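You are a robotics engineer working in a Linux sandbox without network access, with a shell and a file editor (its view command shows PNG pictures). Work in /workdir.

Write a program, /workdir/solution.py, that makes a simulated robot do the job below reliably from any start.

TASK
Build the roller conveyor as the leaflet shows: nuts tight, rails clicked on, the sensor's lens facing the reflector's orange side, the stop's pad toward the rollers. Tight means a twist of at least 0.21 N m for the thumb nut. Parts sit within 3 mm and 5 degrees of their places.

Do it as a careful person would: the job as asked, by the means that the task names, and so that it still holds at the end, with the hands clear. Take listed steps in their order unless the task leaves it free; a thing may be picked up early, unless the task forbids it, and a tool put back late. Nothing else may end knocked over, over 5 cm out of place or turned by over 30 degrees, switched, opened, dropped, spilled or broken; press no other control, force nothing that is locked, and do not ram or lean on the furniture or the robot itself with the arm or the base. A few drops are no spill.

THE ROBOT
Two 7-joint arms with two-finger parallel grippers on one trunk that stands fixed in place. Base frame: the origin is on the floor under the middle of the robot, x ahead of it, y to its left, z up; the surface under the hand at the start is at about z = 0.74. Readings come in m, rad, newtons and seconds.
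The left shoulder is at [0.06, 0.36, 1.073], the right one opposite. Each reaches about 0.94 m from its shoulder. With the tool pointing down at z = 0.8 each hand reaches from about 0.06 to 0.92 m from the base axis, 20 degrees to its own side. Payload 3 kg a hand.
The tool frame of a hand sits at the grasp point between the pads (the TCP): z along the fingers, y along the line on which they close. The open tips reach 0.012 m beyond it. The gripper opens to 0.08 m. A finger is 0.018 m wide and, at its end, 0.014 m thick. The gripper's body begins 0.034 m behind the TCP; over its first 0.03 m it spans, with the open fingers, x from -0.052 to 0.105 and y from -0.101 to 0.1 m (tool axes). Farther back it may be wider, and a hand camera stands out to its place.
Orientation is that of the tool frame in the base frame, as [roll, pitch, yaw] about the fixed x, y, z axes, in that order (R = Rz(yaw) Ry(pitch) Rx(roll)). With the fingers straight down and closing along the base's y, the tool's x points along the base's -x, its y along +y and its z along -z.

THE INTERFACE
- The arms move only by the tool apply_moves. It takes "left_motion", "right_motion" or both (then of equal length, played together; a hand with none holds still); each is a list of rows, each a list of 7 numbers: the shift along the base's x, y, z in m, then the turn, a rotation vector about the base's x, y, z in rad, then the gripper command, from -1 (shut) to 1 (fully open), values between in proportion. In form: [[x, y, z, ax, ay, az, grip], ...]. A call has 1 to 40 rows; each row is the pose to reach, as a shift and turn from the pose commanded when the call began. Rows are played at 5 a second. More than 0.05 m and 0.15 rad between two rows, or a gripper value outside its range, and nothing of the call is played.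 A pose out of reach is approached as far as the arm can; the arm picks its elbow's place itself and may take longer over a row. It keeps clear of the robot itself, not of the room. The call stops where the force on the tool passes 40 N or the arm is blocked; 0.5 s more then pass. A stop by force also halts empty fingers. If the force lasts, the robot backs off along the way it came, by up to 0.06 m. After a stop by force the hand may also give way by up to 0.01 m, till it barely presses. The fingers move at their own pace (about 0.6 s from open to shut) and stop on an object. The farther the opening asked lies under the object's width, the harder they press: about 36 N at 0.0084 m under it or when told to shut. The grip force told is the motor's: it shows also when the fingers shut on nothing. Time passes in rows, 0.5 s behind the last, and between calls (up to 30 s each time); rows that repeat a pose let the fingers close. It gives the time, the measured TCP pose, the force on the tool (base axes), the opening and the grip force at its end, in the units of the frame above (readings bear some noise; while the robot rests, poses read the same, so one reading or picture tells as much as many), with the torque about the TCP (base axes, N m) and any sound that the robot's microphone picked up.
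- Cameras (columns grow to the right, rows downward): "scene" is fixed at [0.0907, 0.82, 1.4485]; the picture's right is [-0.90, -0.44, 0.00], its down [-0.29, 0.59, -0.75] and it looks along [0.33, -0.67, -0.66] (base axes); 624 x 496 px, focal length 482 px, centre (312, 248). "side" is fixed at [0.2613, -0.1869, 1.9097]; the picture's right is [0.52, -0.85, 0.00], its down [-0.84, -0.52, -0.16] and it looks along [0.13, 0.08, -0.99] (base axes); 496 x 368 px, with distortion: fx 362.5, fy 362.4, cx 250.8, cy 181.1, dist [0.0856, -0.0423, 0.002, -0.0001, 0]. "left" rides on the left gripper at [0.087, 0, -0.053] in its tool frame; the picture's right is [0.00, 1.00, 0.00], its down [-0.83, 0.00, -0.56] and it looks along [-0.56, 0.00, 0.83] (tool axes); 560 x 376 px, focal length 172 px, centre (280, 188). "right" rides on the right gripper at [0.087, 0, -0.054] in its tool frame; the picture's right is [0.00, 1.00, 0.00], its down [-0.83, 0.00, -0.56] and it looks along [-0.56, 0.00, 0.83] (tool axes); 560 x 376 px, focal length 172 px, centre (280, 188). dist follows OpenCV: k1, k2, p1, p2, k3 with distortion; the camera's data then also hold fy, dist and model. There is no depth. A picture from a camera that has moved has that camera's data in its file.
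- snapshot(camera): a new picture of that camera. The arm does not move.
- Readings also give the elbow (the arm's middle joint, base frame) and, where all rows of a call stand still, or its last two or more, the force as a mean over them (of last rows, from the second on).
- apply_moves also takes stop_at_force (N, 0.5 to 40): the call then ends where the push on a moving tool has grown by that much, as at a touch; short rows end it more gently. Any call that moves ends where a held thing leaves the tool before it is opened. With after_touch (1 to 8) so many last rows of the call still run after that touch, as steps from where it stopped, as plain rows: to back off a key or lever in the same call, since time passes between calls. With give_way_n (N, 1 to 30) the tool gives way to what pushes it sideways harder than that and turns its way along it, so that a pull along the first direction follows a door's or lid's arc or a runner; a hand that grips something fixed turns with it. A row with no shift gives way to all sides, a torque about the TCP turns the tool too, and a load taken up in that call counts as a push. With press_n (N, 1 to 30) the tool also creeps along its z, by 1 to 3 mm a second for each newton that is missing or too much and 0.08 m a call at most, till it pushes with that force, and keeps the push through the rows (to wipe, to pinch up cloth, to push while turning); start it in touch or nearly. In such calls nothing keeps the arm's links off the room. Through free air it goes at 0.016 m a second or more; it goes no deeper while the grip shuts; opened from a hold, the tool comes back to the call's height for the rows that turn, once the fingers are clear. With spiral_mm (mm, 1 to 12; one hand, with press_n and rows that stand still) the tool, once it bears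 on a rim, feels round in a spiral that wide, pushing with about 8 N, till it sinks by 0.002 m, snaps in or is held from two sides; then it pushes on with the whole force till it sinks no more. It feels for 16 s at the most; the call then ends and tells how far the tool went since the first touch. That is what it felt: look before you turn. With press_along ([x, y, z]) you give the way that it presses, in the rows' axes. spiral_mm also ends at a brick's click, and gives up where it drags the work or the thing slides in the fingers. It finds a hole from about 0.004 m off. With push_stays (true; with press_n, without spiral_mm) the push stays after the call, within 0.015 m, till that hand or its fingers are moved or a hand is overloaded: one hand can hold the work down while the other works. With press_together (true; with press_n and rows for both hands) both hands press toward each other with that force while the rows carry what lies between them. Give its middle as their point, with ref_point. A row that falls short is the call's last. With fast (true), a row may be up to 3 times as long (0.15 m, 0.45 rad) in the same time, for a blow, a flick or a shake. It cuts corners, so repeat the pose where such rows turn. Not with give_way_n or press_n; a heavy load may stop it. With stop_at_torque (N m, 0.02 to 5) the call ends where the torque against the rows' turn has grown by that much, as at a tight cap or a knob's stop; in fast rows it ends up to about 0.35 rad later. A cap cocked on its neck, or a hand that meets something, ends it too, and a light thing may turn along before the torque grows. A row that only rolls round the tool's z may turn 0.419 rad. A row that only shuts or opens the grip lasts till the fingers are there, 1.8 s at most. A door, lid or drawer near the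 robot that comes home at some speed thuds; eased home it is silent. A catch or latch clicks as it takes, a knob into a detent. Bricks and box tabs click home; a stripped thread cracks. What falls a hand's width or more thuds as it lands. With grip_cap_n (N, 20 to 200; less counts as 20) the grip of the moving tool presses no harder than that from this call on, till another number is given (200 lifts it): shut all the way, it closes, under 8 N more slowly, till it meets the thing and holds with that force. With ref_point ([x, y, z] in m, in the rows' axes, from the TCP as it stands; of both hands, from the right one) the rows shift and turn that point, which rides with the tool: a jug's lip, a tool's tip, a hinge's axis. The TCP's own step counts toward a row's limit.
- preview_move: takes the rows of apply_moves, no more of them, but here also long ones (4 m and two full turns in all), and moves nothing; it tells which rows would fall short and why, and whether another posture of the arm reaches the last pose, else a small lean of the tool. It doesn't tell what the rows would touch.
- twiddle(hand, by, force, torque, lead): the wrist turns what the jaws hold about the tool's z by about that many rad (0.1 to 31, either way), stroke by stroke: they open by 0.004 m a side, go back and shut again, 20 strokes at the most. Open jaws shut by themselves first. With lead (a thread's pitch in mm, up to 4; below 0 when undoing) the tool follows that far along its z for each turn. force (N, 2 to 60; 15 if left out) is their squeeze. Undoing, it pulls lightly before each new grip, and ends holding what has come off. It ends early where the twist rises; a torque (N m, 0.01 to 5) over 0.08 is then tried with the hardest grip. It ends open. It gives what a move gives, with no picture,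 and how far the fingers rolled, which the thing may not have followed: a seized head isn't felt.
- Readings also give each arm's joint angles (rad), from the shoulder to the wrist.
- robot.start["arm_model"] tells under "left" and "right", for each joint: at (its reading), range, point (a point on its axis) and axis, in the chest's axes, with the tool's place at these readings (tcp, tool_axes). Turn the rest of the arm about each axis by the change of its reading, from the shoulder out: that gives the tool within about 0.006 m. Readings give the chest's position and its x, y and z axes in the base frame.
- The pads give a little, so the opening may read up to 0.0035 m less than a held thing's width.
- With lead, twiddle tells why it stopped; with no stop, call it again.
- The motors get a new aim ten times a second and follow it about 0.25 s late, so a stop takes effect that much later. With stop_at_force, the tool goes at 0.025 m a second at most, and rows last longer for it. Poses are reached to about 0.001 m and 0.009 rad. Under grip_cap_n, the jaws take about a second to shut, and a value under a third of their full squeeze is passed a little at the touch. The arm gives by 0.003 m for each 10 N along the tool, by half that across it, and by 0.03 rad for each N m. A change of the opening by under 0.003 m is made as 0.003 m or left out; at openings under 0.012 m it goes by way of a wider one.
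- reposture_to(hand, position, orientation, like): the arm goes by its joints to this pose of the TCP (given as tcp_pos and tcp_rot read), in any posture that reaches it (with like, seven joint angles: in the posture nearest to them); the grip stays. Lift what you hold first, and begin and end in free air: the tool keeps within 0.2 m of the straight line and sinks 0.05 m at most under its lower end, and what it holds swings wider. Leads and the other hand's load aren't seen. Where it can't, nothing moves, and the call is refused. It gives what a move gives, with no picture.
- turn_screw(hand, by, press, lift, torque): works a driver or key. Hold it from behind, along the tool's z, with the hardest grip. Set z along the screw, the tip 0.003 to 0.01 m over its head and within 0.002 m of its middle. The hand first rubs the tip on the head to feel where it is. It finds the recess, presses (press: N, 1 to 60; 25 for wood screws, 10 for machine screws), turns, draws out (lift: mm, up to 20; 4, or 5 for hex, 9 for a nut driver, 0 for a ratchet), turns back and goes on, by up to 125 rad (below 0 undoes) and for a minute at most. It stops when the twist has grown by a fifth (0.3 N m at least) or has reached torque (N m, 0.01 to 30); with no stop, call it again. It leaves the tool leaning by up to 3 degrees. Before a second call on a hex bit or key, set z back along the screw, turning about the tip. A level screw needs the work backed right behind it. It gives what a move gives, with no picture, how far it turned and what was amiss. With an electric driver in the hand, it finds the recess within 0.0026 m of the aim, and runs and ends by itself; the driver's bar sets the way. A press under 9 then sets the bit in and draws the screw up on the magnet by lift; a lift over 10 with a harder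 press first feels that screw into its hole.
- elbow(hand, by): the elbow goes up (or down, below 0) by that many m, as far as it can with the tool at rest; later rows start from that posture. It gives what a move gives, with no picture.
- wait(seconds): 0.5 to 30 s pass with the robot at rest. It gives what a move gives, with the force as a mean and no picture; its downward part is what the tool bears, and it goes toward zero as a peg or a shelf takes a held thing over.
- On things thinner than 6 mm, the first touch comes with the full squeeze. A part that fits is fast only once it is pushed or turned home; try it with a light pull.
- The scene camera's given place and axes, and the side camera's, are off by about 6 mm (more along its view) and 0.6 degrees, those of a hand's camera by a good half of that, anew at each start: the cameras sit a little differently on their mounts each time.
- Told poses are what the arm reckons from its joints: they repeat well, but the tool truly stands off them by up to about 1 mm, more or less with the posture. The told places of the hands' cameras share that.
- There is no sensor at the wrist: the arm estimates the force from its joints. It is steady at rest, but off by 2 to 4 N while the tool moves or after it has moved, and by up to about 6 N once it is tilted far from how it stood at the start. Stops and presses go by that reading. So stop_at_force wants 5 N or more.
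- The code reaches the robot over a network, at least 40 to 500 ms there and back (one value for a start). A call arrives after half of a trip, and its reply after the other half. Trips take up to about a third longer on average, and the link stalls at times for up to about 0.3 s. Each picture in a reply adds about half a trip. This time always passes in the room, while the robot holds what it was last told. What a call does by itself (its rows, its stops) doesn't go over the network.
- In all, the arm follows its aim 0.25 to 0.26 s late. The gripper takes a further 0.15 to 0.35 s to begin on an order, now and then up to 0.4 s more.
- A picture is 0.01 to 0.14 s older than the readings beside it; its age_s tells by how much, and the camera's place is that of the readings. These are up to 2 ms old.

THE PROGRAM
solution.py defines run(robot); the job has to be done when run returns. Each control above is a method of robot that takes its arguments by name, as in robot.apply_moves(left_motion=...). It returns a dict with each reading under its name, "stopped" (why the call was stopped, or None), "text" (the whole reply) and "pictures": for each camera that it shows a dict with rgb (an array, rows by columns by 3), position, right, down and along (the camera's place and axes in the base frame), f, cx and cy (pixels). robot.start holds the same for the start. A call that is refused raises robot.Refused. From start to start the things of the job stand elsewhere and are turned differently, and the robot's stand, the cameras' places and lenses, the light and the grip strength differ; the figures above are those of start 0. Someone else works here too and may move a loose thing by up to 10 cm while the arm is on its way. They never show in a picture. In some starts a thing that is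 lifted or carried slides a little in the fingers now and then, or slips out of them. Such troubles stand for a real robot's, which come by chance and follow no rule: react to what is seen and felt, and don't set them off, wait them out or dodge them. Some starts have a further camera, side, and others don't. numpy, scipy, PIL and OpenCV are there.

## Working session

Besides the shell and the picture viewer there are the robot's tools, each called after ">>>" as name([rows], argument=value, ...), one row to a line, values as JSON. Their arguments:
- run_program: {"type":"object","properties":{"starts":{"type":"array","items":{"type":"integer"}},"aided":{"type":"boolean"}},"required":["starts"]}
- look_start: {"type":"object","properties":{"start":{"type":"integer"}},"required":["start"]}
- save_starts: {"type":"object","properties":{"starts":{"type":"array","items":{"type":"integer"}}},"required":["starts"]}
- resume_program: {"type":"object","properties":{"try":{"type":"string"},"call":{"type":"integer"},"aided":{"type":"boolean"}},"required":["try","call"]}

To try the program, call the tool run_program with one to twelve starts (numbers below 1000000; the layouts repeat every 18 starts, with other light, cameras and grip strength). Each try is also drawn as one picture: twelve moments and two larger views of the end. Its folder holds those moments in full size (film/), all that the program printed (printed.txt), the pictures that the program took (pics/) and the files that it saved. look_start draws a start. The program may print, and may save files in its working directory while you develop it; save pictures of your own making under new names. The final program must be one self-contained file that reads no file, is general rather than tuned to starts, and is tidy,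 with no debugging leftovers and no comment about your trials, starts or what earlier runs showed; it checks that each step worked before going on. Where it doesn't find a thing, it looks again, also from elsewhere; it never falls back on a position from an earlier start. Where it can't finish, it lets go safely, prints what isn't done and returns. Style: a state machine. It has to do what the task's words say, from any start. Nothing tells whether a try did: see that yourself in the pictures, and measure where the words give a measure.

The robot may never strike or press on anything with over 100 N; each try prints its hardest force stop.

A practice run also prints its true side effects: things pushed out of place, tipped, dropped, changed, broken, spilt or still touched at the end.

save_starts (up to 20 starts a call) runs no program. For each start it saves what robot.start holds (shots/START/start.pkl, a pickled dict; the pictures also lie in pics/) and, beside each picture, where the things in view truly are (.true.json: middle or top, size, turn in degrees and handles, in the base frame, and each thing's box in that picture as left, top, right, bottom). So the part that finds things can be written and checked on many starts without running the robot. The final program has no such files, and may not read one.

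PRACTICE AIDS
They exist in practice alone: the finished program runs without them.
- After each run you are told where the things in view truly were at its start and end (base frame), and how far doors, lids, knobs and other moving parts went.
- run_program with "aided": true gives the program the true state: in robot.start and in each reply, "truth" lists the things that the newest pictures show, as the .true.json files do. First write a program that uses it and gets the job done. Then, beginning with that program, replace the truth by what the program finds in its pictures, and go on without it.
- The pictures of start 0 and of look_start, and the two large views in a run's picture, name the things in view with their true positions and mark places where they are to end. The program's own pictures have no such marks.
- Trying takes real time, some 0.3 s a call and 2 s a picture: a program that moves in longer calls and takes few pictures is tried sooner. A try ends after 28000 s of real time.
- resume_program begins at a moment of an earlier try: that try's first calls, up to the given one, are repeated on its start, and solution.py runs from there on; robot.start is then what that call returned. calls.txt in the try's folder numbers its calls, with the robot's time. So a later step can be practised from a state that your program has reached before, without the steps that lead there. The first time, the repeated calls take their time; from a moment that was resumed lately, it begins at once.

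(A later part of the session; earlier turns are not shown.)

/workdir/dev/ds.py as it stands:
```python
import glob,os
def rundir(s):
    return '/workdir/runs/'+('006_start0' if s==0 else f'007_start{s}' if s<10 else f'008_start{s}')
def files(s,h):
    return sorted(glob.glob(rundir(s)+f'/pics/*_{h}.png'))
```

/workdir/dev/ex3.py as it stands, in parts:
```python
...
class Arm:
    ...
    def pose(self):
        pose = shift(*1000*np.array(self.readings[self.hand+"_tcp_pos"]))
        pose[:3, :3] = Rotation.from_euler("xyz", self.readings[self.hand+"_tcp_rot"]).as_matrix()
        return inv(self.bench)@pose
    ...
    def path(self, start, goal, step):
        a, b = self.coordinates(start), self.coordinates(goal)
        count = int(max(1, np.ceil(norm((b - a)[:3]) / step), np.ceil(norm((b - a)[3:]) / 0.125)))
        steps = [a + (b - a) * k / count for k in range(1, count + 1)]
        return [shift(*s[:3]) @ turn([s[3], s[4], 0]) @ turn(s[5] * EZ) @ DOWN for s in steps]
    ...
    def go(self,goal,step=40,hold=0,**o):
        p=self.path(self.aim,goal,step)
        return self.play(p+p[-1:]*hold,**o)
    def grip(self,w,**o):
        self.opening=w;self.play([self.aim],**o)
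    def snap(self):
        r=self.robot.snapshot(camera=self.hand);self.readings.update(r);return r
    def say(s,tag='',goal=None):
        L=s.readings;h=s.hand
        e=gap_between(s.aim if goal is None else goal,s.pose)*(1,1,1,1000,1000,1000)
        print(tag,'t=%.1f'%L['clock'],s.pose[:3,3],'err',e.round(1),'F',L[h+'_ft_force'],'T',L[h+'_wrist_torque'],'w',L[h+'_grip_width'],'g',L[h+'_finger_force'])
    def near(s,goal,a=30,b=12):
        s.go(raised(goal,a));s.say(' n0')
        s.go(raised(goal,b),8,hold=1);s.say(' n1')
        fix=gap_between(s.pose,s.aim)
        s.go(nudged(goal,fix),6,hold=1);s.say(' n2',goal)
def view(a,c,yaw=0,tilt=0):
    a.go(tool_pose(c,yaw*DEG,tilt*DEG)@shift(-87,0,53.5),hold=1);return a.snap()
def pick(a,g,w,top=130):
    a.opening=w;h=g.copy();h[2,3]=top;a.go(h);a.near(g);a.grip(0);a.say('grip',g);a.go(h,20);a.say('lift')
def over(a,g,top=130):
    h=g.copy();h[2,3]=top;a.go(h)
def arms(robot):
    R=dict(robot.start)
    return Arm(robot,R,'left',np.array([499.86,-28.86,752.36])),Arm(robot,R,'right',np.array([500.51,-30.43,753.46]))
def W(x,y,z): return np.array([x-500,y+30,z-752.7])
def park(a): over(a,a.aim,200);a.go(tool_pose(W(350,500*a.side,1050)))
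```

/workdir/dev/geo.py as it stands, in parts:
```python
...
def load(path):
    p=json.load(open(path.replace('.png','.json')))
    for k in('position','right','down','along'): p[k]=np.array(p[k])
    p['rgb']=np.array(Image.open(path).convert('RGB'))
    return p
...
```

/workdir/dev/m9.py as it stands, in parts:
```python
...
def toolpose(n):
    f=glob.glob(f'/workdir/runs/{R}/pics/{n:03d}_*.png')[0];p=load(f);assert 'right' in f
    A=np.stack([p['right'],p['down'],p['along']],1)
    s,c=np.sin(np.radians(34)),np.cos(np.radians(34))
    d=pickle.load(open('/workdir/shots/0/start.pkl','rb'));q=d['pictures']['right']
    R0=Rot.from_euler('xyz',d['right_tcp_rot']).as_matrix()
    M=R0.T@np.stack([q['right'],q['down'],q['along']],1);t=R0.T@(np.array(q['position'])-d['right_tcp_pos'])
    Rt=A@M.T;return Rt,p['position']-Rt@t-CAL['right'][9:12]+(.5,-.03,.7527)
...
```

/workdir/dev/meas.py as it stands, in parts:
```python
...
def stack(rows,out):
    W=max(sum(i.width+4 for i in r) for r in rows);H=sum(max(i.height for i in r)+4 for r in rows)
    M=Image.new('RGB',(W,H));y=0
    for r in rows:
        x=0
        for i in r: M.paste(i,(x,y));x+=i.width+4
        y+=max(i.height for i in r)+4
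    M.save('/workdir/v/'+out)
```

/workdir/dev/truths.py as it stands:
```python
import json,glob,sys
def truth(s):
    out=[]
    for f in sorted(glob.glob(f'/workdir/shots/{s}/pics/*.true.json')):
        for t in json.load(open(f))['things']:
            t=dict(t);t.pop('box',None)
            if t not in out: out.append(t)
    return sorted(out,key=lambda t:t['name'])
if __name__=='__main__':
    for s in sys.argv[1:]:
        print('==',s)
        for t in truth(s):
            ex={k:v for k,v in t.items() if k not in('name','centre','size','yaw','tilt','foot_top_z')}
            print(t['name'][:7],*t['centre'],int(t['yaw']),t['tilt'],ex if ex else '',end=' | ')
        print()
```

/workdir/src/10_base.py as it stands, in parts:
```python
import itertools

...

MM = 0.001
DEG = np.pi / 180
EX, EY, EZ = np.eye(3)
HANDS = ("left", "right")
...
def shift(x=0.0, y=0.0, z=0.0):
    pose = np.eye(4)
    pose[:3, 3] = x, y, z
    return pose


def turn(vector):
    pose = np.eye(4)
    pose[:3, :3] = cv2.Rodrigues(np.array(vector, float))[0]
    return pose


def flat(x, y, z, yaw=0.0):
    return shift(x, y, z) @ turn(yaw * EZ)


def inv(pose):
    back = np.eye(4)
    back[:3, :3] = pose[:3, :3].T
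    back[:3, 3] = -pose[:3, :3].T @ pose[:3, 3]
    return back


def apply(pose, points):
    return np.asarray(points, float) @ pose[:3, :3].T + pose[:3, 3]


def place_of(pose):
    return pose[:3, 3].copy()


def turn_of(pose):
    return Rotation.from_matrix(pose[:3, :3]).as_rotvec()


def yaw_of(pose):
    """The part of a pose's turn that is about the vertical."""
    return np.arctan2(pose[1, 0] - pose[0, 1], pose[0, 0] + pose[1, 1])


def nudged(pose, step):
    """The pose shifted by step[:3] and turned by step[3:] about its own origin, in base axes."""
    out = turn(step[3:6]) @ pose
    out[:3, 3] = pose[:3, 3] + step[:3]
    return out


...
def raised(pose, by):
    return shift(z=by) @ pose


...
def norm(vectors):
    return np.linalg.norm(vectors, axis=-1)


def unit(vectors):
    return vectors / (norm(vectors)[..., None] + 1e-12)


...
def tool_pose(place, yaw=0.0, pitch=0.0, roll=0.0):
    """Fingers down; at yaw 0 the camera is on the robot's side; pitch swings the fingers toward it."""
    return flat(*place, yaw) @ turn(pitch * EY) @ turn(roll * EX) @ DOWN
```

>>> resume_program(try="012_start0", call=314)

```text
start 0: the program ran to its end; ended at 931 s after 62 calls; force stops 0; side effects: none; picture: runs/013_start0/film.png
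truly, at the start (base frame, m): side frame middle [0.475, 0.225, 0.766], turned 175.0 degrees; side frame middle [0.413, 0.431, 0.766], turned 132.0 degrees; steel roller middle [0.428, -0.189, 0.763], turned -6.0 degrees; steel roller middle [0.425, -0.323, 0.756], turned -77.0 degrees; steel roller middle [0.463, -0.002, 0.763], turned 73.0 degrees; steel roller middle [0.375, -0.498, 0.75], turned -97.0 degrees; rubber roller middle [0.307, -0.215, 0.75], turned 100.0 degrees; steel roller middle [0.522, -0.117, 0.763], turned 32.0 degrees; rubber roller middle [0.555, -0.246, 0.75], turned 96.0 degrees; steel roller middle [0.773, -0.24, 0.75], turned -150.0 degrees; light sensor middle [0.311, -0.063, 0.763], turned -66.0 degrees; reflector middle [0.64, -0.185, 0.782], turned 151.0 degrees; end stop middle [0.335, 0.005, 0.775], turned -92.0 degrees; thumb nut middle [0.294, 0.114, 0.749], turned -12.0 degrees; guide rail middle [0.497, -0.399, 0.749], turned 3.0 degrees; thumb nut middle [0.312, 0.051, 0.749], turned -107.0 degrees
truly, at the end (base frame, m): side frame middle [0.573, -0.029, 0.779], turned 90.0 degrees; side frame middle [0.428, -0.029, 0.779], turned -90.0 degrees; steel roller middle [0.686, -0.295, 0.75], turned -83.0 degrees; steel roller middle [0.425, -0.323, 0.756], turned -77.0 degrees; steel roller middle [0.7, -0.386, 0.75], turned 90.0 degrees; steel roller middle [0.375, -0.498, 0.75], turned -97.0 degrees; rubber roller middle [0.307, -0.215, 0.75], turned 100.0 degrees; steel roller middle [0.696, -0.44, 0.75], turned 94.0 degrees; rubber roller middle [0.555, -0.246, 0.75], turned 96.0 degrees; steel roller middle [0.773, -0.24, 0.75], turned -150.0 degrees; light sensor middle [0.311, -0.063, 0.763], turned -66.0 degrees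; reflector middle [0.64, -0.185, 0.782], turned 151.0 degrees; end stop middle [0.335, 0.005, 0.775], turned -92.0 degrees; thumb nut middle [0.589, -0.03, 0.765], turned 96.0 degrees; guide rail middle [0.497, -0.399, 0.749], turned 3.0 degrees; thumb nut middle [0.411, -0.03, 0.765], turned -9.0 degrees
-1.3, -1.9] T [0.08, 0.18, -0.03] w 0.027 g 36.4
a15 t=843.0 [-88.86  -1.14  25.64] err [ 0.  -0.1 -0.4  0.6  0.2  3.8] F [1.7, -1.7, -1.8] T [-0.25, 0.11, -0.37] w 0.0265 g 35.8
a10 t=844.1 [-88.96  -1.14  25.74] err [-0.1 -0.1 -0.3 -0.6 -0.1  5.1] F [0.9, -0.8, -1.4] T [-0.16, 0.26, -0.07] w 0.0265 g 35.9
a5 t=845.3 [-88.66  -1.14  25.74] err [ 0.2 -0.1 -0.3  1.6  0.1 10.3] F [-0.6, 1.6, 2.8] T [-0.19, -0.04, 0.24] w 0.0265 g 36.4
a0 t=846.5 [-88.56  -1.14  25.74] err [ 0.3 -0.1 -0.3  1.6  0.   7.6] F [0.0, -1.2, -1.1] T [-0.4, 0.17, -0.14] w 0.0268 g 35.9
a-10 t=847.9 [-88.66  -1.24  25.74] err [ 0.2 -0.2 -0.3  1.2 -2.2  1.9] F [2.0, 1.2, -0.7] T [-0.6, 0.32, -0.06] w 0.027 g 35.8
a-20 t=849.3 [-88.96  -1.14  25.64] err [-0.1 -0.1 -0.4  0.8 -2.4 -1.5] F [1.9, 0.7, -1.4] T [-0.37, 0.38, -0.25] w 0.0265 g 36.3
a-30 t=850.6 [-88.66  -1.34  25.74] err [ 0.2 -0.3 -0.3 -1.5 -1.4 12. ] F [1.4, 2.0, -3.2] T [-0.46, 0.48, 0.09] w 0.0268 g 36.1
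open t=852.1 [-88.76  -1.34  25.74] err [ 0.1 -0.3 -0.3 -0.6 -1.9  2. ] F [1.1, 2.0, -3.2] T [-0.26, 0.36, -0.28] w 0.0346 g 0.1
   TEXT ['fingers rolled: 0.035', 'strokes: 2', 'stopped: the twist at the wrist rose to the torque asked for']
tq0.25 t=867.6 [-88.56  -0.74  26.44] err [  0.3   0.3   0.4  -1.1   1.7 -58.8] F [-0.1, 1.1, -2.5] T [-0.38, 0.24, -0.15] w 0.0416 g 0.1
   TEXT ['fingers rolled: 0.017', 'strokes: 2', 'stopped: the twist at the wrist rose to the torque asked for']
tq0.30 t=881.7 [-87.96  -0.54  26.44] err [  0.9   0.5   0.4  -0.9   3.3 -83.8] F [1.4, 1.7, -2.0] T [-0.2, 0.3, -0.12] w 0.0416 g 0.0
   TEXT ['fingers rolled: 0.035', 'strokes: 2', 'stopped: the twist at the wrist rose to the torque asked for']
tq0.40 t=896.2 [-88.86  -0.64  26.04] err [   0.     0.4    0.    -1.     1.8 -152.8] F [0.2, 1.2, -2.0] T [-0.14, 0.18, -0.17] w 0.0416 g 0.0
   TEXT ['fingers rolled: 0.175', 'strokes: 2', 'stopped: the twist at the wrist rose to the torque asked for']
tq0.50 t=910.3 [-88.86  -0.64  26.24] err [   0.     0.4    0.2   -0.8    1.9 -200.8] F [-0.9, 0.2, -0.8] T [-0.14, 0.0, -0.46] w 0.0416 g 0.1
   TEXT ['fingers rolled: 0.995', 'strokes: 1']
tq0.70 t=919.3 [-89.26  -0.84  26.34] err [  -0.4    0.2    0.3   -0.    -2.2 -995. ] F [-0.4, 1.6, -2.7] T [-0.4, 0.23, -0.06] w 0.0421 g 0.0
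   TEXT ['fingers rolled: 0.995', 'strokes: 1']
tq1.00 t=928.5 [-89.26  -0.74  26.14] err [   -0.4     0.3     0.1    -0.3     3.2 -1003. ] F [0.3, 0.7, -1.1] T [-0.35, 0.16, -0.24] w 0.0421 g 0.0
real 215.54782581329346
```

```bash
cd /workdir; grep -v "^ n[012]" runs/013_start0/printed.txt | grep -v STOPPED| cut -c1-220 | sed 's/  */ /g; s/the commanded pose.*//' | head -32
```

```text
 TEXT ['heard: thud']
push t=796.1 [44.79 0.13 62.14] err [-0.2 0.1 0.1 0. 1.6 -0.2] F [-4.1, 0.3, 0.3] T [-0.08, -0.27, -0.05] w 0.0034 g 35.9
push t=796.9 [44.79 0.53 61.54] err [-0.2 0.5 -0.5 0. 1.6 -0.2] F [-4.4, -0.1, 0.6] T [-0.13, -0.31, -0.04] w 0.0034 g 36.2
push t=797.6 [44.79 0.53 61.44] err [-0.2 0.5 -0.6 2. -0.4 -0.2] F [-3.2, 0.1, 2.6] T [-0.12, -0.32, -0.04] w 0.0034 g 35.9
push t=798.4 [44.79 0.53 61.44] err [-0.2 0.5 -0.6 2. -1.6 -0.2] F [-3.8, -0.5, 4.7] T [-0.11, -0.32, -0.04] w 0.0034 g 35.6
push t=799.2 [44.79 0.53 61.34] err [-0.2 0.5 -0.7 2. -1.6 1.8] F [-5.3, 0.8, 6.6] T [-0.12, -0.29, -0.04] w 0.0034 g 35.6
push t=800.0 [44.79 0.53 61.24] err [-0.2 0.5 -0.8 2. -1.6 1.8] F [-6.3, 0.1, 8.8] T [-0.1, -0.29, -0.05] w 0.0034 g 36.0
push t=800.7 [44.79 0.53 61.24] err [-0.2 0.5 -0.8 2. -1.6 1.8] F [-7.0, -0.5, 11.0] T [-0.12, -0.27, -0.04] w 0.0034 g 36.5
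push t=801.5 [44.79 0.53 61.14] err [-0.2 0.5 -0.9 2. -1.6 1.8] F [-7.9, -1.1, 13.3] T [-0.1, -0.29, -0.05] w 0.0034 g 36.0
push t=802.3 [44.79 0.53 61.04] err [-0.2 0.5 -1. 2. -1.6 1.8] F [-8.7, -1.8, 15.5] T [-0.11, -0.27, -0.05] w 0.0034 g 35.8
rel t=803.1 [44.79 0.53 61.04] err [-0.2 0.5 -1. 2. 0.6 1.8] F [-0.9, 4.5, -1.7] T [-0.05, -0.37, -0.04] w 0.0034 g 36.1
pull t=803.8 [44.79 0.53 61.04] err [-0.2 0.5 -1. 2. 1.6 1.8] F [0.7, 5.7, -5.9] T [-0.05, -0.39, -0.05] w 0.0034 g 36.0
real 44.65452289581299
g t=828.7 [-88.96 -1.14 25.94] err [-0.1 -0.1 -0.1 -1.7 1.1 -3.8] F [-1.2, -0.9, -0.4] T [-0.26, -0.03, -0.15] w 0.0265 g 36.2
a44 t=829.9 [-88.96 -1.14 25.94] err [-0.1 -0.1 -0.1 -0.3 1.1 6.6] F [-0.5, -0.8, -0.4] T [-0.43, -0.02, 0.05] w 0.0265 g 36.2
a43 t=831.1 [-88.96 -1.04 25.94] err [-0.1 -0. -0.1 -0.9 1.9 10.1] F [-0.4, -1.4, -0.5] T [-0.01, 0.33, 0.07] w 0.0265 g 35.8
a42 t=832.2 [-88.96 -1.14 25.94] err [-0.1 -0.1 -0.1 -0.2 2.6 6.6] F [-1.4, 0.0, -0.1] T [-0.5, 0.0, 0.22] w 0.0265 g 36.0
a41 t=833.5 [-88.96 -1.04 25.84] err [-0.1 -0. -0.2 -1.6 1.2 7. ] F [-2.4, 1.0, 1.8] T [-0.01, 0.33, 0.2] w 0.0265 g 35.8
a40 t=834.7 [-88.96 -1.04 25.84] err [-0.1 -0. -0.2 -1.6 1.3 10.5] F [-1.0, -1.1, 0.0] T [0.11, 0.23, 0.21] w 0.0265 g 35.9
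a38 t=835.9 [-88.96 -1.04 25.84] err [-0.1 -0. -0.2 0. 2.6 7.4] F [-2.8, 2.9, 2.0] T [-0.26, -0.06, 0.26] w 0.0265 g 35.8
a36 t=837.1 [-88.96 -1.04 25.84] err [-0.1 -0. -0.2 -0.7 2. 9.3] F [1.7, -1.2, -1.3] T [-0.18, 0.17, 0.16] w 0.0265 g 36.3
a34 t=838.3 [-88.96 -1.04 25.74] err [-0.1 -0. -0.3 -0.1 1.2 12.2] F [0.4, -1.0, -1.0] T [-0.02, 0.26, 0.19] w 0.0265 g 35.7
a30 t=839.5 [-88.56 -0.84 25.74] err [ 0.3 0.2 -0.3 0.4 2.5 9. ] F [0.7, 0.5, 0.5] T [0.18, 0.2, 0.09] w 0.0268 g 36.1
a25 t=840.6 [-88.96 -1.04 25.74] err [-0.1 -0. -0.3 1.4 0.7 9.3] F [-1.3, 2.1, 2.7] T [-0.17, 0.25, 0.03] w 0.027 g 35.3
a20 t=841.8 [-88.76 -1.04 25.74] err [ 0.1 -0. -0.3 0.6 0.2 1.5] F [0.8, -1.3, -1.9] T [0.08, 0.18, -0.03] w 0.027 g 36.4
a15 t=843.0 [-88.86 -1.14 25.64] err [ 0. -0.1 -0.4 0.6 0.2 3.8] F [1.7, -1.7, -1.8] T [-0.25, 0.11, -0.37] w 0.0265 g 35.8
a10 t=844.1 [-88.96 -1.14 25.74] err [-0.1 -0.1 -0.3 -0.6 -0.1 5.1] F [0.9, -0.8, -1.4] T [-0.16, 0.26, -0.07] w 0.0265 g 35.9
a5 t=845.3 [-88.66 -1.14 25.74] err [ 0.2 -0.1 -0.3 1.6 0.1 10.3] F [-0.6, 1.6, 2.8] T [-0.19, -0.04, 0.24] w 0.0265 g 36.4
a0 t=846.5 [-88.56 -1.14 25.74] err [ 0.3 -0.1 -0.3 1.6 0. 7.6] F [0.0, -1.2, -1.1] T [-0.4, 0.17, -0.14] w 0.0268 g 35.9
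a-10 t=847.9 [-88.66 -1.24 25.74] err [ 0.2 -0.2 -0.3 1.2 -2.2 1.9] F [2.0, 1.2, -0.7] T [-0.6, 0.32, -0.06] w 0.027 g 35.8
a-20 t=849.3 [-88.96 -1.14 25.64] err [-0.1 -0.1 -0.4 0.8 -2.4 -1.5] F [1.9, 0.7, -1.4] T [-0.37, 0.38, -0.25] w 0.0265 g 36.3
a-30 t=850.6 [-88.66 -1.34 25.74] err [ 0.2 -0.3 -0.3 -1.5 -1.4 12. ] F [1.4, 2.0, -3.2] T [-0.46, 0.48, 0.09] w 0.0268 g 36.1
```

```bash
cd /workdir
cat src/10_base.py dev/ex3.py - > solution.py <<'E'
def run(robot):
    l,r=arms(robot)
    for c,yaw,tilt in (((-100,0,130),0,-20),((-90,90,130),0,-20),((60,0,170),90,25)): view(l,c,yaw,tilt)
    park(l)
    r.go(tool_pose(W(497,-399,900)))
    pick(r,tool_pose(W(497,-399,757),3*DEG),24);r.snap()
    T=tool_pose((44,1,62),90*DEG);over(r,T);r.near(raised(T,12));r.snap()
    r.go(raised(r.aim,-16),2,stop_at_force=10);r.say('down',T);r.snap()
    for k in range(14):
        rr=r.go(raised(r.aim,-1.5));r.say('push',T)
        if 'heard' in rr: print(rr['heard'])
        if rr['right_ft_force'][2]>28: break
    p=r.pose
    for k in (0,2,4): r.go(raised(p,k));r.say('pull',T)
    r.go(p);r.grip(24);over(r,T);r.snap()
    for c,yaw,tilt in (((-100,0,130),0,-20),((-90,-90,130),0,-20)): view(r,c,yaw,tilt)
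E
```

```text
(no output)
```

>>> resume_program(try="010_start0", call=80)

```text
start 0: the program ran to its end; ended at 165 s after 44 calls; force stops 0; side effects: none; picture: runs/014_start0/film.png
truly, at the start (base frame, m): side frame middle [0.475, 0.225, 0.766], turned 175.0 degrees; side frame middle [0.413, 0.431, 0.766], turned 132.0 degrees; steel roller middle [0.428, -0.189, 0.763], turned -6.0 degrees; steel roller middle [0.425, -0.323, 0.756], turned -77.0 degrees; steel roller middle [0.463, -0.002, 0.763], turned 73.0 degrees; steel roller middle [0.375, -0.498, 0.75], turned -97.0 degrees; rubber roller middle [0.307, -0.215, 0.75], turned 100.0 degrees; steel roller middle [0.522, -0.117, 0.763], turned 32.0 degrees; rubber roller middle [0.555, -0.246, 0.75], turned 96.0 degrees; steel roller middle [0.773, -0.24, 0.75], turned -150.0 degrees; light sensor middle [0.311, -0.063, 0.763], turned -66.0 degrees; reflector middle [0.64, -0.185, 0.782], turned 151.0 degrees; end stop middle [0.335, 0.005, 0.775], turned -92.0 degrees; thumb nut middle [0.294, 0.114, 0.749], turned -12.0 degrees; guide rail middle [0.497, -0.399, 0.749], turned 3.0 degrees; thumb nut middle [0.312, 0.051, 0.749], turned -107.0 degrees
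truly, at the end (base frame, m): side frame middle [0.572, -0.03, 0.779], turned 90.0 degrees; side frame middle [0.4, 0.343, 0.766], turned 129.0 degrees; steel roller middle [0.7, -0.33, 0.75], turned -90.0 degrees; steel roller middle [0.425, -0.323, 0.756], turned -77.0 degrees; steel roller middle [0.7, -0.386, 0.75], turned 90.0 degrees; steel roller middle [0.375, -0.498, 0.75], turned -97.0 degrees; rubber roller middle [0.307, -0.215, 0.75], turned 100.0 degrees; steel roller middle [0.696, -0.44, 0.75], turned 94.0 degrees; rubber roller middle [0.555, -0.246, 0.75], turned 96.0 degrees; steel roller middle [0.773, -0.24, 0.75], turned -150.0 degrees; light sensor middle [0.311, -0.063, 0.763], turned -66.0 degrees; reflector middle [0.64, -0.185, 0.782], turned 151.0 degrees; end stop middle [0.335, 0.005, 0.775], turned -92.0 degrees; thumb nut middle [0.294, 0.114, 0.749], turned -12.0 degrees; guide rail middle [0.544, -0.03, 0.807], turned 90.0 degrees; thumb nut middle [0.312, 0.051, 0.749], turned -107.0 degrees
[-0.9  0.3  0.   0.  -1.6  1.8] F [1.4, 1.1, -2.0] T [-0.04, 0.07, -0.15] w 0.0112 g 36.0
 n1 t=143.5 [42.89  1.73 86.34] err [-1.1  0.7  0.3  0.  -1.6  1.8] F [-0.5, 1.4, -2.9] T [-0.11, -0.26, 0.09] w 0.0112 g 35.1
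 n2 t=144.8 [43.59  0.43 73.54] err [-0.4 -0.6 -0.5  0.  -1.6  1.8] F [-0.8, 0.3, -1.6] T [-0.03, -0.04, 0.14] w 0.0112 g 36.1
   TEXT ["stopped in row 8 (right hand): the force on the tool changed by as much as was asked; the commanded pose now lies on the row's line, as far along as the tool got"]
STOPPED stopped in row 8 (right hand): the force on the tool changed by as much as was asked; the commanded pose now lies on the row's line, as far along as the tool got
down t=147.3 [44.89  0.93 63.14] err [ 0.9 -0.1  1.1  2.   0.6  1.8] F [-0.6, -0.4, -1.0] T [0.08, -0.13, 0.04] w 0.0112 g 35.9
push t=148.2 [44.49  0.73 63.04] err [ 0.5 -0.3  1.   2.  -1.6  1.8] F [-1.6, -0.8, 4.4] T [-0.07, -0.16, 0.11] w 0.0112 g 35.8
push t=149.0 [44.79  1.03 63.04] err [ 0.8  0.   1.   4.  -1.6  1.8] F [-0.9, -0.7, 6.7] T [-0.14, -0.1, 0.11] w 0.0112 g 35.5
push t=149.8 [44.69  1.13 62.94] err [ 0.7  0.1  0.9  2.  -3.6  1.8] F [-1.7, -0.9, 10.1] T [-0.1, -0.03, 0.05] w 0.0112 g 35.9
push t=150.5 [44.79  1.13 62.94] err [ 0.8  0.1  0.9  2.  -3.6  1.8] F [-0.6, -0.4, 10.1] T [0.14, -0.03, 0.01] w 0.0112 g 36.0
push t=151.3 [44.99  1.13 62.94] err [ 1.   0.1  0.9  4.  -3.6  1.8] F [-1.2, 0.8, 13.7] T [-0.26, -0.05, 0.14] w 0.0112 g 36.2
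push t=152.1 [45.09  1.23 62.84] err [ 1.1  0.2  0.8  2.  -5.6  1.8] F [-2.8, -2.6, 18.4] T [-0.09, 0.15, 0.08] w 0.0112 g 35.9
push t=152.8 [45.19  1.23 62.74] err [ 1.2  0.2  0.7  2.  -5.6  1.8] F [-4.1, -3.3, 20.8] T [-0.09, 0.12, 0.07] w 0.0112 g 36.3
   TEXT ['heard: snap']
push t=153.6 [44.59  0.73 62.14] err [ 0.6 -0.3  0.1  2.  -5.6  1.8] F [-7.4, -5.2, 23.7] T [-0.06, 0.04, 0.07] w 0.0112 g 36.2
snap
push t=154.4 [44.59  0.73 62.14] err [ 0.6 -0.3  0.1  2.  -5.6  1.8] F [-10.0, -6.4, 26.7] T [-0.06, 0.02, 0.07] w 0.0112 g 36.1
push t=155.2 [44.59  0.83 62.14] err [ 0.6 -0.2  0.1  2.  -6.6  1.8] F [-8.4, -5.6, 29.6] T [-0.09, 0.06, 0.08] w 0.0112 g 36.5
pull t=156.0 [43.59  0.23 61.94] err [-0.4 -0.8 -0.1  2.  -4.6  1.8] F [0.6, 0.2, -1.5] T [0.0, 0.0, 0.1] w 0.0112 g 36.0
pull t=156.7 [43.49 -0.07 62.54] err [-0.5 -1.1  0.5  2.  -3.6 -0.2] F [0.2, 0.3, -3.8] T [-0.06, 0.02, 0.02] w 0.0112 g 35.9
pull t=157.5 [43.59  0.13 65.34] err [-0.4 -0.9  3.3  2.  -4.6  1.8] F [-0.5, 0.1, -4.9] T [0.07, -0.1, -0.07] w 0.0112 g 36.1
```

```bash
cd /workdir; grep -v "^ n[012]" runs/014_start0/printed.txt | grep -v STOPPED| cut -c1-220 | sed 's/  */ /g; s/the commanded pose.*//' | head -12
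```

```text
grip t=135.9 [ -3.61 -369.07 3.84] err [-0.6 -0.1 -0.5 3.8 -3.8 -1.8] F [0.6, 0.6, 0.0] T [0.09, -0.43, 0.0] w 0.0112 g 35.6
lift t=137.9 [ -4.71 -368.77 129.54] err [-1.7 0.2 -0.5 -1.7 2.9 -1.8] F [-0.9, 1.3, -2.4] T [-0.13, -0.06, -0.17] w 0.0112 g 36.1
 TEXT ["stopped in row 8 (right hand): the force on the tool changed by as much as was asked; 
down t=147.3 [44.89 0.93 63.14] err [ 0.9 -0.1 1.1 2. 0.6 1.8] F [-0.6, -0.4, -1.0] T [0.08, -0.13, 0.04] w 0.0112 g 35.9
push t=148.2 [44.49 0.73 63.04] err [ 0.5 -0.3 1. 2. -1.6 1.8] F [-1.6, -0.8, 4.4] T [-0.07, -0.16, 0.11] w 0.0112 g 35.8
push t=149.0 [44.79 1.03 63.04] err [ 0.8 0. 1. 4. -1.6 1.8] F [-0.9, -0.7, 6.7] T [-0.14, -0.1, 0.11] w 0.0112 g 35.5
push t=149.8 [44.69 1.13 62.94] err [ 0.7 0.1 0.9 2. -3.6 1.8] F [-1.7, -0.9, 10.1] T [-0.1, -0.03, 0.05] w 0.0112 g 35.9
push t=150.5 [44.79 1.13 62.94] err [ 0.8 0.1 0.9 2. -3.6 1.8] F [-0.6, -0.4, 10.1] T [0.14, -0.03, 0.01] w 0.0112 g 36.0
push t=151.3 [44.99 1.13 62.94] err [ 1. 0.1 0.9 4. -3.6 1.8] F [-1.2, 0.8, 13.7] T [-0.26, -0.05, 0.14] w 0.0112 g 36.2
push t=152.1 [45.09 1.23 62.84] err [ 1.1 0.2 0.8 2. -5.6 1.8] F [-2.8, -2.6, 18.4] T [-0.09, 0.15, 0.08] w 0.0112 g 35.9
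push t=152.8 [45.19 1.23 62.74] err [ 1.2 0.2 0.7 2. -5.6 1.8] F [-4.1, -3.3, 20.8] T [-0.09, 0.12, 0.07] w 0.0112 g 36.3
 TEXT ['heard: snap']
```

```bash
cd /workdir
python - <<'E'
s=open('/workdir/src/10_base.py').read()
s=s.replace("MM = 0.001\n","")
open('/workdir/src/10_base.py','w').write(s)
E
cat > src/20_shapes.py <<'E'


# ---------------------------------------------------------------- solids

class Boxes:
    """A set of oriented boxes: the form in which things hide and hinder each other."""

    def __init__(self, middles, axes, halves):
        self.middles, self.axes, self.halves = middles, axes, halves

    @staticmethod
    def join(sets):
        sets = list(sets) + [Boxes(np.zeros((0, 3)), np.zeros((0, 3, 3)), np.zeros((0, 3)))]
        return Boxes(*(np.concatenate(column) for column in zip(*((s.middles, s.axes, s.halves) for s in sets))))

    def __getitem__(self, which):
        return Boxes(self.middles[which], self.axes[which], self.halves[which])

    def moved(self, pose):
        return Boxes(apply(pose, self.middles), pose[:3, :3] @ self.axes, self.halves)

    def grown(self, by):
        return Boxes(self.middles, self.axes, self.halves + by)

    def corners(self):
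        signs = np.array(list(itertools.product((-1, 1), repeat=3)))
        return self.middles[:, None] + (signs * self.halves[:, None]) @ self.axes.transpose(0, 2, 1)

    def spans(self):
        return (np.abs(self.axes) @ self.halves[..., None])[..., 0]

    def lowest(self):
        return (self.middles - self.spans())[:, 2].min()

    def highest(self):
        return (self.middles + self.spans())[:, 2].max()

    def clearance(self, other, most=15.0):
        """The least distance to the other set (separating axes); negative where they overlap."""
        apart = np.abs(self.middles[:, None] - other.middles) - self.spans()[:, None] - other.spans()
        mine, theirs = np.nonzero(apart.max(2) < most)
        if not len(mine):
            return most
        a, b = self[mine], other[theirs]
        rows_a, rows_b = a.axes.transpose(0, 2, 1), b.axes.transpose(0, 2, 1)
        crossed = np.cross(rows_a[:, :, None], rows_b[:, None]).reshape(-1, 9, 3)
        crossed = np.where(norm(crossed)[..., None] > 1e-3, unit(crossed), EZ)
        ways = np.concatenate([rows_a, rows_b, crossed], 1)
        gaps = np.abs(ways @ (a.middles - b.middles)[..., None])
        gaps -= np.abs(ways @ a.axes) @ a.halves[..., None] + np.abs(ways @ b.axes) @ b.halves[..., None]
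        return min(most, gaps.max(1).min())

    def hide(self, points, eye):
        """Which of the points lie behind or inside a box, seen from the eye."""
        if not len(points):
            return np.zeros(0, bool)
        low, high = np.minimum(points.min(0), eye), np.maximum(points.max(0), eye)
        near = self[((self.middles + self.spans() > low) & (self.middles - self.spans() < high)).all(1)]
        start = (eye - near.middles)[:, None] @ near.axes
        pace = 1 / ((points - eye) @ near.axes + 1e-9)
        middle, half = -start * pace, near.halves[:, None] * np.abs(pace)
        enter, leave = (middle - half).max(2), (middle + half).min(2)
        return ((enter < leave) & (enter < 1) & (leave > 0)).any(0)


class Block:
    """A box of one colour, given by its ranges along x, y and z (one number: that far both ways)."""

    def __init__(self, x, y, z, colour="metal"):
        ranges = np.array([(-r, r) if np.isscalar(r) else sorted(r) for r in (x, y, z)], float)
        middle, half = ranges.mean(1), np.diff(ranges)[:, 0] / 2
        self.colour = colour
        self.boxes = Boxes(middle[None], np.eye(3)[None], half[None])

    @functools.cached_property
    def rims(self):
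        middle, half, axes = self.boxes.middles[0], self.boxes.halves[0], np.eye(3)
        rows = []
        for k, s, t in itertools.product(range(3), (-1, 1), (-1, 1)):
            one, two = s * axes[k - 1], t * axes[k - 2]
            for along in spread(half[k]):
                rows.append([middle + (one + two) * half + along * axes[k], axes[k], one, two])
        return np.array(rows).reshape(-1, 4, 3)

    def edges(self, eye):
        """Points on the edges, each with its direction and the normals of the two faces that meet there."""
        return self.rims


class Drum:
    """A cylinder of one colour round the z axis of the given pose."""

    def __init__(self, radius, z, colour="metal", pose=np.eye(4)):
        self.radius, self.colour = radius, colour
        low, high = (-z, z) if np.isscalar(z) else sorted(z)
        self.pose, self.half = pose @ shift(z=(low + high) / 2), (high - low) / 2
        slab = Block(0.96 * radius, 0.4 * radius, self.half).boxes
        self.boxes = Boxes.join(slab.moved(self.pose @ turn(k * np.pi / 4 * EZ)) for k in range(4))
        angles = np.linspace(0, 2 * np.pi, int(4 + 2 * radius), endpoint=False)
        self.rims = np.array([[radius * out + self.half * end, np.cross(EZ, out), out, end]
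                              for out in np.c_[np.cos(angles), np.sin(angles), 0 * angles] for end in (EZ, -EZ)])

    def edges(self, eye):
        toward = apply(inv(self.pose), eye) * (1, 1, 0)
        rows = [self.rims]
        if norm(toward) > self.radius:
            grazing = np.arccos(self.radius / norm(toward))
            for sign in (-1, 1):
                angles = np.arctan2(toward[1], toward[0]) + sign * grazing + np.array([0, -0.1, 0.1])
                out, one, two = np.c_[np.cos(angles), np.sin(angles), 0 * angles]
                side = np.tile([self.radius * out, EZ, one, two], (len(spread(self.half)), 1, 1))
                side[:, 0, 2] = spread(self.half)
                rows.append(side)
        rows = np.concatenate(rows) @ self.pose[:3, :3].T
        rows[:, 0] += self.pose[:3, 3]
        return rows


def spread(half):
    """Evenly spaced places along an edge; long edges are sampled more thinly."""
    count = int(round((2 * half) ** 0.7 / 1.6))
    return ((np.arange(count) + 0.5) * 2 / max(count, 1) - 1) * half


def boxes_of(solids):
    return Boxes.join(solid.boxes for solid in solids)


# ---------------------------------------------------------------- the gripper, in its tool frame

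TIP = 12.0
FULL_OPENING = 80.0
CAMERA_PLACE = np.array([87.0, 0.0, -53.5])
HAND = boxes_of([
    Block(24, 101, (-100, -34)), Block(32, 45, (-110, -42)), Block((-53, -28), 18, (-83, -42)),
    Block((72, 110), 16, (-85, -46)), Block((25, 80), 8, (-100, -66)), Block(46, 46, (-290, -105))])


@functools.lru_cache(maxsize=None)
def fingers(opening):
    half = opening / 2
    steps = ((9, 0, 15, (-1, TIP)), (9.5, 0, 18, (-7, -1)), (10.5, 5, 22, (-14, -7)), (10.5, 5, 26.5, (-34, -14)))
    return boxes_of(Block(x, (s * (half + inner), s * (half + outer)), z)
                    for s in (-1, 1) for x, inner, outer, z in steps)
E
sed -i 's/^import itertools/import functools\nimport itertools/' src/10_base.py
cat > src/40_view.py <<'E'


# ---------------------------------------------------------------- pictures

def told_camera(picture):
    pose = shift(*np.multiply(picture["position"], 1000))
    pose[:3, :3] = np.transpose([picture["right"], picture["down"], picture["along"]])
    return pose


class View:
    """One picture of a hand camera, placed in the bench frame."""

    def __init__(self, picture, tool, opening, bench, mount):
        self.rgb = np.asarray(picture["rgb"], np.uint8)
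        self.focal = picture["f"]
        self.centre = np.array([picture["cx"], picture["cy"]]) - 0.5
        self.told, self.told_tool, self.opening = told_camera(picture), tool, round(opening)
        self.white = np.full(3, 128.0)
        self.place(bench, mount)

    def place(self, bench, mount):
        """bench: the bench frame as the arm reckons it; mount: the camera against its told pose."""
        self.pose = inv(bench) @ self.told @ mount
        self.tool = inv(bench) @ self.told_tool
        self.eye = place_of(self.pose)
        self.open = np.zeros(self.rgb.shape[:2], np.float32)
        self.open[2:-2, 2:-2] = 1
        own = Boxes.join([fingers(self.opening).grown(0.5), Block(20, 101, (-60, -33)).boxes]).moved(self.tool)
        for corners in own.corners():
            cv2.fillConvexPoly(self.open, cv2.convexHull(self.project(corners).round().astype(np.int32)), 0)
        self.open = cv2.erode(self.open, np.ones((3, 3)))

    def depth(self, points):
        return (points - self.eye) @ self.pose[:3, 2]

    def project(self, points):
        local = (points - self.eye) @ self.pose[:3, :3]
        return self.centre + self.focal * local[..., :2] / np.maximum(local[..., 2:], 1.0)

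    def rays(self, pixels):
        local = (pixels - self.centre) / self.focal
        return unit(local @ self.pose[:3, :2].T + self.pose[:3, 2])

    def on_level(self, pixels, z):
        rays = self.rays(pixels)
        return self.eye + rays * (z - self.eye[2]) / rays[..., 2:]

    def shows(self, points):
        return (sample(self.open, self.project(points)) > 0.9) & (self.depth(points) > 15)

    @functools.cached_property
    def grey(self):
        return self.rgb.astype(np.float32).mean(2)


def sample(image, pixels):
    """The image's values at these pixels; zero outside it."""
    maps = np.clip(pixels, -9, 9999).astype(np.float32).reshape(len(pixels), -1, 2) if len(pixels) else None
    shape = pixels.shape[:-1] + image.shape[2:]
    return np.zeros(shape) if maps is None else cv2.remap(image, maps, None, cv2.INTER_LINEAR).reshape(shape)


def level_grid(low, high, z, step):
    """Points that cover a level rectangle, as rows (x) by columns (y)."""
    x, y = np.meshgrid(np.arange(low[0], high[0], step), np.arange(low[1], high[1], step), indexing="ij")
    return np.stack([x, y, np.full(x.shape, float(z))], -1)
E
cat > src/45_plate.py <<'E'


# ---------------------------------------------------------------- the plate's hole grid

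def dark_dots(view, grid, farthest):
    """The middles of small dark spots on a plane that is given as a grid of points 1 mm apart."""
    image = sample(view.grey, view.project(grid))
    fine, coarse = cv2.GaussianBlur(image, (0, 0), 1.5), cv2.GaussianBlur(image, (0, 0), 3.5)
    depth = (coarse - fine) / (coarse + 8)
    usable = cv2.erode(np.uint8(view.shows(grid) & (norm(grid - view.eye) < farthest)), np.ones((11, 11)),
                       borderValue=0)
    i, j = np.nonzero((depth == ndimage.maximum_filter(depth, 9)) & (depth > 0.03) & (usable > 0))
    points = grid[i, j]
    for di, dj in ((1, 0), (0, 1)):
        before, after = depth[i - di, j - dj], depth[i + di, j + dj]
        part = 0.5 * (before - after) / (before + after - 2 * depth[i, j] - 1e-9)
        points = points + part[:, None] * (grid[di, dj] - grid[0, 0])
    return points


def grid_members(points):
    """The points that have neighbours one pitch away at right angles, and four times the grid's angle."""
    pairs = cKDTree(points).query_pairs(PITCH * 1.13, output_type="ndarray")
    pairs = pairs[norm(points[pairs[:, 0]] - points[pairs[:, 1]]) > PITCH * 0.88]
    steps = points[pairs[:, 0]] - points[pairs[:, 1]]
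    votes = np.zeros(len(points), complex)
    for ends in pairs.T:
        np.add.at(votes, ends, np.exp(4j * np.arctan2(steps[:, 1], steps[:, 0])))
    return points[abs(votes) > 2.5], votes[abs(votes) > 2.5]


def locate_plate(views):
    """The plate's rough pose, as the place of its size that holds the most grid holes; or None."""
    grid = level_grid((200, -550), (1000, 550), 0, 1.0)
    found = [grid_members(dark_dots(view, grid, 480)) for view in views]
    points, votes = (np.concatenate(column) for column in zip(*found))
    if len(points) < 80:
        return None
    likely = np.linspace(-np.pi, np.pi, 180)
    yaw = likely[np.exp(20 * np.cos(np.angle(votes) - likely[:, None])).sum(1).argmax()] / 4
    points = points[np.cos(np.angle(votes) - 4 * yaw) > 0.95]
    frame = flat(*np.median(points, 0), yaw)
    grid = apply(frame, level_grid((-400, -500), (400, 500), 0, 1.0))
    tally = sum(view.shows(grid) & (norm(grid - view.eye) < 480) for view in views) * -0.25 / PITCH ** 2
    local = apply(inv(frame), points)
    tally += np.histogram2d(local[:, 0], local[:, 1], tally.shape, ((-400, 400), (-500, 500)))[0]
    size = np.int32(PLATE_HOLES[::-1] * PITCH)
    merit = 2 * cv2.boxFilter(tally, -1, size, normalize=False) - cv2.boxFilter(tally, -1, size + 50, normalize=False)
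    return flat(*grid[np.unravel_index(merit.argmax(), merit.shape)], yaw) if merit.max() > 30 else None


def number_holes(view):
    """Pixels of the plate's holes and their places on the grid, right up to whole pitches; or None."""
    points = dark_dots(view, level_grid((-150, -235), (150, 235), 0, 1.0), 330)
    members = grid_members(points)[0][:, :2]
    if len(members) < 40:
        return None
    phases = np.exp(2j * np.pi * members / PITCH)
    agreement = ((norm(members[:, None] - members) < 40) @ phases * phases.conj()).real.sum(1)
    seed = members[(agreement - norm(members) / 20).argmax()]
    mapping = np.array([[1, 0, -seed[0]], [0, 1, -seed[1]], [0, 0, PITCH]])
    for radius, slack in ((30, 0.25), (50, 0.12), (80, 0.12), (130, 0.1), (200, 0.1), (500, 0.08), (500, 0.07)):
        places = cv2.perspectiveTransform(points[None, :, :2], mapping)[0]
        good = (norm(points[:, :2] - seed) < radius) & (norm(places - places.round()) < slack)
        mapping = cv2.findHomography(points[good, :2], places[good].round())[0] if good.sum() > 8 else None
        if mapping is None:
            return None
    return view.project(points[good]), np.c_[places[good].round() * PITCH, np.zeros(good.sum())]


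def calibrate(views, bench):
    """The bench frame and the camera's mount that fit the holes in all these views; or None."""
    found = [(view, *holes) for view in views if (holes := number_holes(view)) and len(holes[0]) > 50]
    if len(found) < 4:
        return None
    # Each view tells where its camera stands up to whole pitches; one mount offset suits them all.
    offsets = np.array(list(itertools.product(np.arange(-14, 14.1, 0.7), np.arange(-14, 14.1, 0.7), range(-22, 23))))
    shifts = []
    for view, pixels, places in found:
        lens = np.array([[view.focal, 0, view.centre[0]], [0, view.focal, view.centre[1]], [0, 0, 1]])
        _, spin, place = cv2.solvePnP(places, pixels, lens, None)
        eye = place_of(inv(shift(*place.ravel()) @ turn(spin)))
        shifts.append(apply(view.pose, offsets) - eye)
    shifts = np.array(shifts)
    phases = np.exp(2j * np.pi * shifts[..., :2] / PITCH).mean(0)
    best = (abs(phases).sum(1) - shifts[..., 2].var(0) / 12 - (norm(offsets) / 80) ** 2).argmax()
    origin = np.angle(phases[best]) / (2 * np.pi) * PITCH
    for (_, _, places), moved in zip(found, shifts[:, best]):
        places[:, :2] += np.round((moved[:2] - origin) / PITCH) * PITCH
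    # The plate's middle is where its outline takes in the most holes.
    holes = np.concatenate([places for _, _, places in found])[:, :2] / PITCH
    middles = np.array(list(itertools.product(range(-5, 6), repeat=2))) + (PLATE_HOLES - 1) % 2 / 2
    inside = (abs(holes - middles[:, None]) < PLATE_HOLES / 2).all(2).sum(1)
    if np.diff(np.sort(inside))[-1] < 4:
        return None
    middle = np.r_[middles[inside.argmax()] * PITCH, 0]

    def misfit(values):
        errors = [values[9:11] * 2000]
        for view, pixels, places in found:
            camera = inv(bench @ nudged(np.eye(4), values[6:])) @ view.told @ nudged(np.eye(4), values[:6])
            local = apply(inv(camera), places - middle)
            errors.append((view.centre + view.focal * local[:, :2] / local[:, 2:] - pixels).ravel())
        return np.concatenate(errors)

    first = np.r_[offsets[best], 0, 0, 0, origin + middle[:2], shifts[:, best, 2].mean(), 0, 0, 0]
    fitted = least_squares(misfit, first, loss="soft_l1", f_scale=0.3, x_scale="jac")
    if np.median(abs(fitted.fun)) > 0.5:
        return None
    return bench @ nudged(np.eye(4), fitted.x[6:]), nudged(np.eye(4), fitted.x[:6])
E
cat > src/30_kit.py <<'E'


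PITCH = 12.7
PLATE_HOLES = np.array([18, 31])
E
cat > dev/lib.py <<'E'
import glob,os,sys,json,pickle,time
from PIL import Image
for _f in sorted(glob.glob('/workdir/src/*.py')):
    exec(compile(open(_f).read(),_f,'exec'),globals())
from ds import *
from truths import truth
np.set_printoptions(precision=2,suppress=True,linewidth=200)
PLATES=[(500,-30),(600,-30),(600,20),(700,70),(650,-30),(650,70),(550,120),(500,120),(600,170),(600,120),(550,170),(700,-30),(600,70),(500,20),(650,-30),(650,120),(550,120),(500,70)]
def loadpic(path):
    p=json.load(open(path.replace('.png','.json')));p['rgb']=np.array(Image.open(path).convert('RGB'));return p
def nominal(s,h):
    d=pickle.load(open(f'/workdir/shots/{s}/start.pkl','rb'))
    T=shift(*np.multiply(d[h+'_tcp_pos'],1000));T[:3,:3]=Rotation.from_euler('xyz',d[h+'_tcp_rot']).as_matrix()
    return inv(T)@told_camera(d['pictures'][h])
def mkview(f,s,bench=None,mount=None,opening=80):
    h='left' if 'left' in f else 'right';p=loadpic(f)
    if bench is None: bench,mount=pickle.load(open('/workdir/dev/cal.pkl','rb'))[s,h]
    v=View(p,told_camera(p)@inv(nominal(s,h)),opening,bench,mount);v.file=f;v.hand=h
    return v
def save(rows,out='a.png',scale=1):
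    rows=[[np.uint8(np.clip(i if i.ndim==3 else np.dstack([i]*3),0,255)) for i in r] for r in rows]
    W=max(sum(i.shape[1]+4 for i in r) for r in rows);H=sum(max(i.shape[0] for i in r)+4 for r in rows)
    M=np.zeros((H,W,3),np.uint8);y=0
    for r in rows:
        x=0
        for i in r: M[y:y+i.shape[0],x:x+i.shape[1]]=i;x+=i.shape[1]+4
        y+=max(i.shape[0] for i in r)+4
    if scale!=1: M=cv2.resize(M,None,fx=scale,fy=scale,interpolation=cv2.INTER_AREA if scale<1 else cv2.INTER_CUBIC)
    Image.fromarray(M).save('/workdir/v/'+out)
def chunks(l,n): return [l[i:i+n] for i in range(0,len(l),n)]
E
cat > dev/t_cal.py <<'E'
from lib import *
out={}
for s in range(18):
    t=time.time();B0=shift(z=752.7)
    r=locate_plate([mkview(files(s,h)[0],s,B0,np.eye(4)) for h in HANDS])
    print(s,'rough',r[:2,3]-PLATES[s],round(yaw_of(r)/DEG,1),end=' ')
    for h in HANDS:
        B=B0@r
        c=calibrate([mkview(f,s,B,np.eye(4)) for f in files(s,h)[1:6]],B)
        if c is None: print(h,'FAILED',end=' ');continue
        out[s,h]=c
        print('|',(c[0][:3,3]-(*PLATES[s],752.7)).round(1),(turn_of(c[0])*1000).round(0),c[1][:3,3].round(1),end=' ')
    print('%.1fs'%(time.time()-t))
pickle.dump(out,open('cal.pkl','wb'))
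E
cd dev && python t_cal.py
```

```text
0 rough [-8.61  8.37] -0.3 | [-0.2  1.2 -0.1] [ 1. -0. -0.] [-1.8  3.3  4.5] | [ 0.5 -0.5  0.4] [ 0. -1. -0.] [ 0.8  0.6 11.6] 0.9s
1 rough [ 3.1  -7.37] 0.3 | [-1.6 -0.  -1. ] [-1.  0. -2.] [ 2.6 -2.6  1.3] | [ 0.8 -0.2  0.6] [-1. -0.  0.] [ 1.   0.9 -4.5] 0.9s
2 rough [4.81 5.75] -0.3 | [-1.2  0.2  0.2] [-0.  0.  2.] [-6.5  0.5  0.6] | [0.7 0.7 1.2] [-1. -1.  0.] [ 1.   1.2 -0.7] 0.9s
3 rough [ 3.06 -0.63] 0.8 | [ 0.4 -0.8  0.5] [-3.  1.  1.] [-4.8  4.1 -0.2] right FAILED 0.9s
4 rough [1.6  8.26] 0.3 | [-0.1 -0.3 -0.7] [-0.  1.  2.] [ 3.2  2.5 -2.2] | [-0.6  0.9 -0.1] [-0.  1.  2.] [ 0.9 -2.1  6. ] 0.9s
5 rough [ 6.93 -1.24] -0.3 | [ 0.3 -0.6  0.4] [-0. -1.  1.] [-3.6 -2.  -0.6] | [-0.3  1.   0.8] [ 0. -1. -1.] [ 2.4  1.5 -4.8] 0.9s
6 rough [-2.36 16.1 ] 0.3 | [ 0.  -0.9 -0.4] [-0.  1. -1.] [-1.4  0.6 -1.4] | [-0.8  0.1  0.1] [-1.  1. -1.] [ 2.5 -1.7 -0.7] 0.8s
7 rough [-4.11 -4.62] -0.3 | [ 1.5 -1.   0.9] [-1. -1.  2.] [-1.5  2.3  1.7] | [-0.9  0.   0.3] [-0.  0.  1.] [ 1.1  0.2 -0.3] 0.9s
8 rough [ 5.68 -8.56] 0.3 | [0.5 1.  0.1] [-0. -0. -1.] [ 3.5  0.8 -1.9] | [-0.5 -0.7  0.8] [-0.  1. -4.] [ 1.4 -3.6 -0.8] 1.0s
9 rough [ 3.62 -5.06] 0.3 | [-0.2  1.7 -0.9] [ 2. -1. -1.] [1.9 0.6 5.7] | [0.  0.8 0.2] [2. 0. 2.] [ 2.1 -0.4  2.2] 1.0s
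10 rough [-2.47 -3.82] 0.3 | [-0.2 -0.4  0.1] [ 1. -1. -1.] [-1.3 -2.7 -2.3] | [0.3 0.4 0.2] [ 1. -0.  1.] [ 3.5 -3.9  6.1] 0.9s
11 rough [-3.73 94.52] 0.3 left FAILED right FAILED 0.7s
12 rough [ 7.38 -4.33] 0.8 | [1.1 0.5 0.9] [-0. -2.  0.] [ 0.9 -1.2  4.2] | [-0.1 -0.3  0.7] [ 0. -2. -0.] [-1.1  3.1 -2.2] 1.0s
13 rough [-3.35  7.8 ] 0.3 | [-0.5  1.  -0.3] [ 2.  1. -0.] [-2.7 -2.8  5.1] | [-0.5 -0.2 -0.1] [1. 0. 3.] [ 0.5 -1.   4.1] 0.9s
14 rough [0.79 0.96] -0.3 | [-0.2  0.7 -0.7] [-2.  0. -1.] [ 2.1 -1.3  4.6] | [ 0.3 -0.5  0.4] [-1. -0. -1.] [ 3.7 -4.2  1.3] 0.8s
15 rough [  6.23 -10.73] 0.3 | [-0.2 -0.  -0.7] [ 0. -0. -0.] [-3.1 -2.6  3.5] | [0.2 0.6 0.7] [-0. -2. -1.] [-0.1  1.5  1. ] 0.9s
16 rough [2.36 5.32] 0.3 | [ 0.6 -0.6  1.8] [-0. -1.  5.] [ 0.5  0.9 -3.6] | [-0.3  0.6  0.6] [ 1. -1.  2.] [-0.9  4.9 -3.3] 0.9s
17 rough [-1.11 -3.23] 0.3 | [-0.5 -0.2 -0.4] [-2. -1. -1.] [ 1.5 -3.6 -2.1] | [ 1.  -0.3  0.4] [-2. -1. -1.] [ 3.2  0.8 -1.5] 0.9s
```

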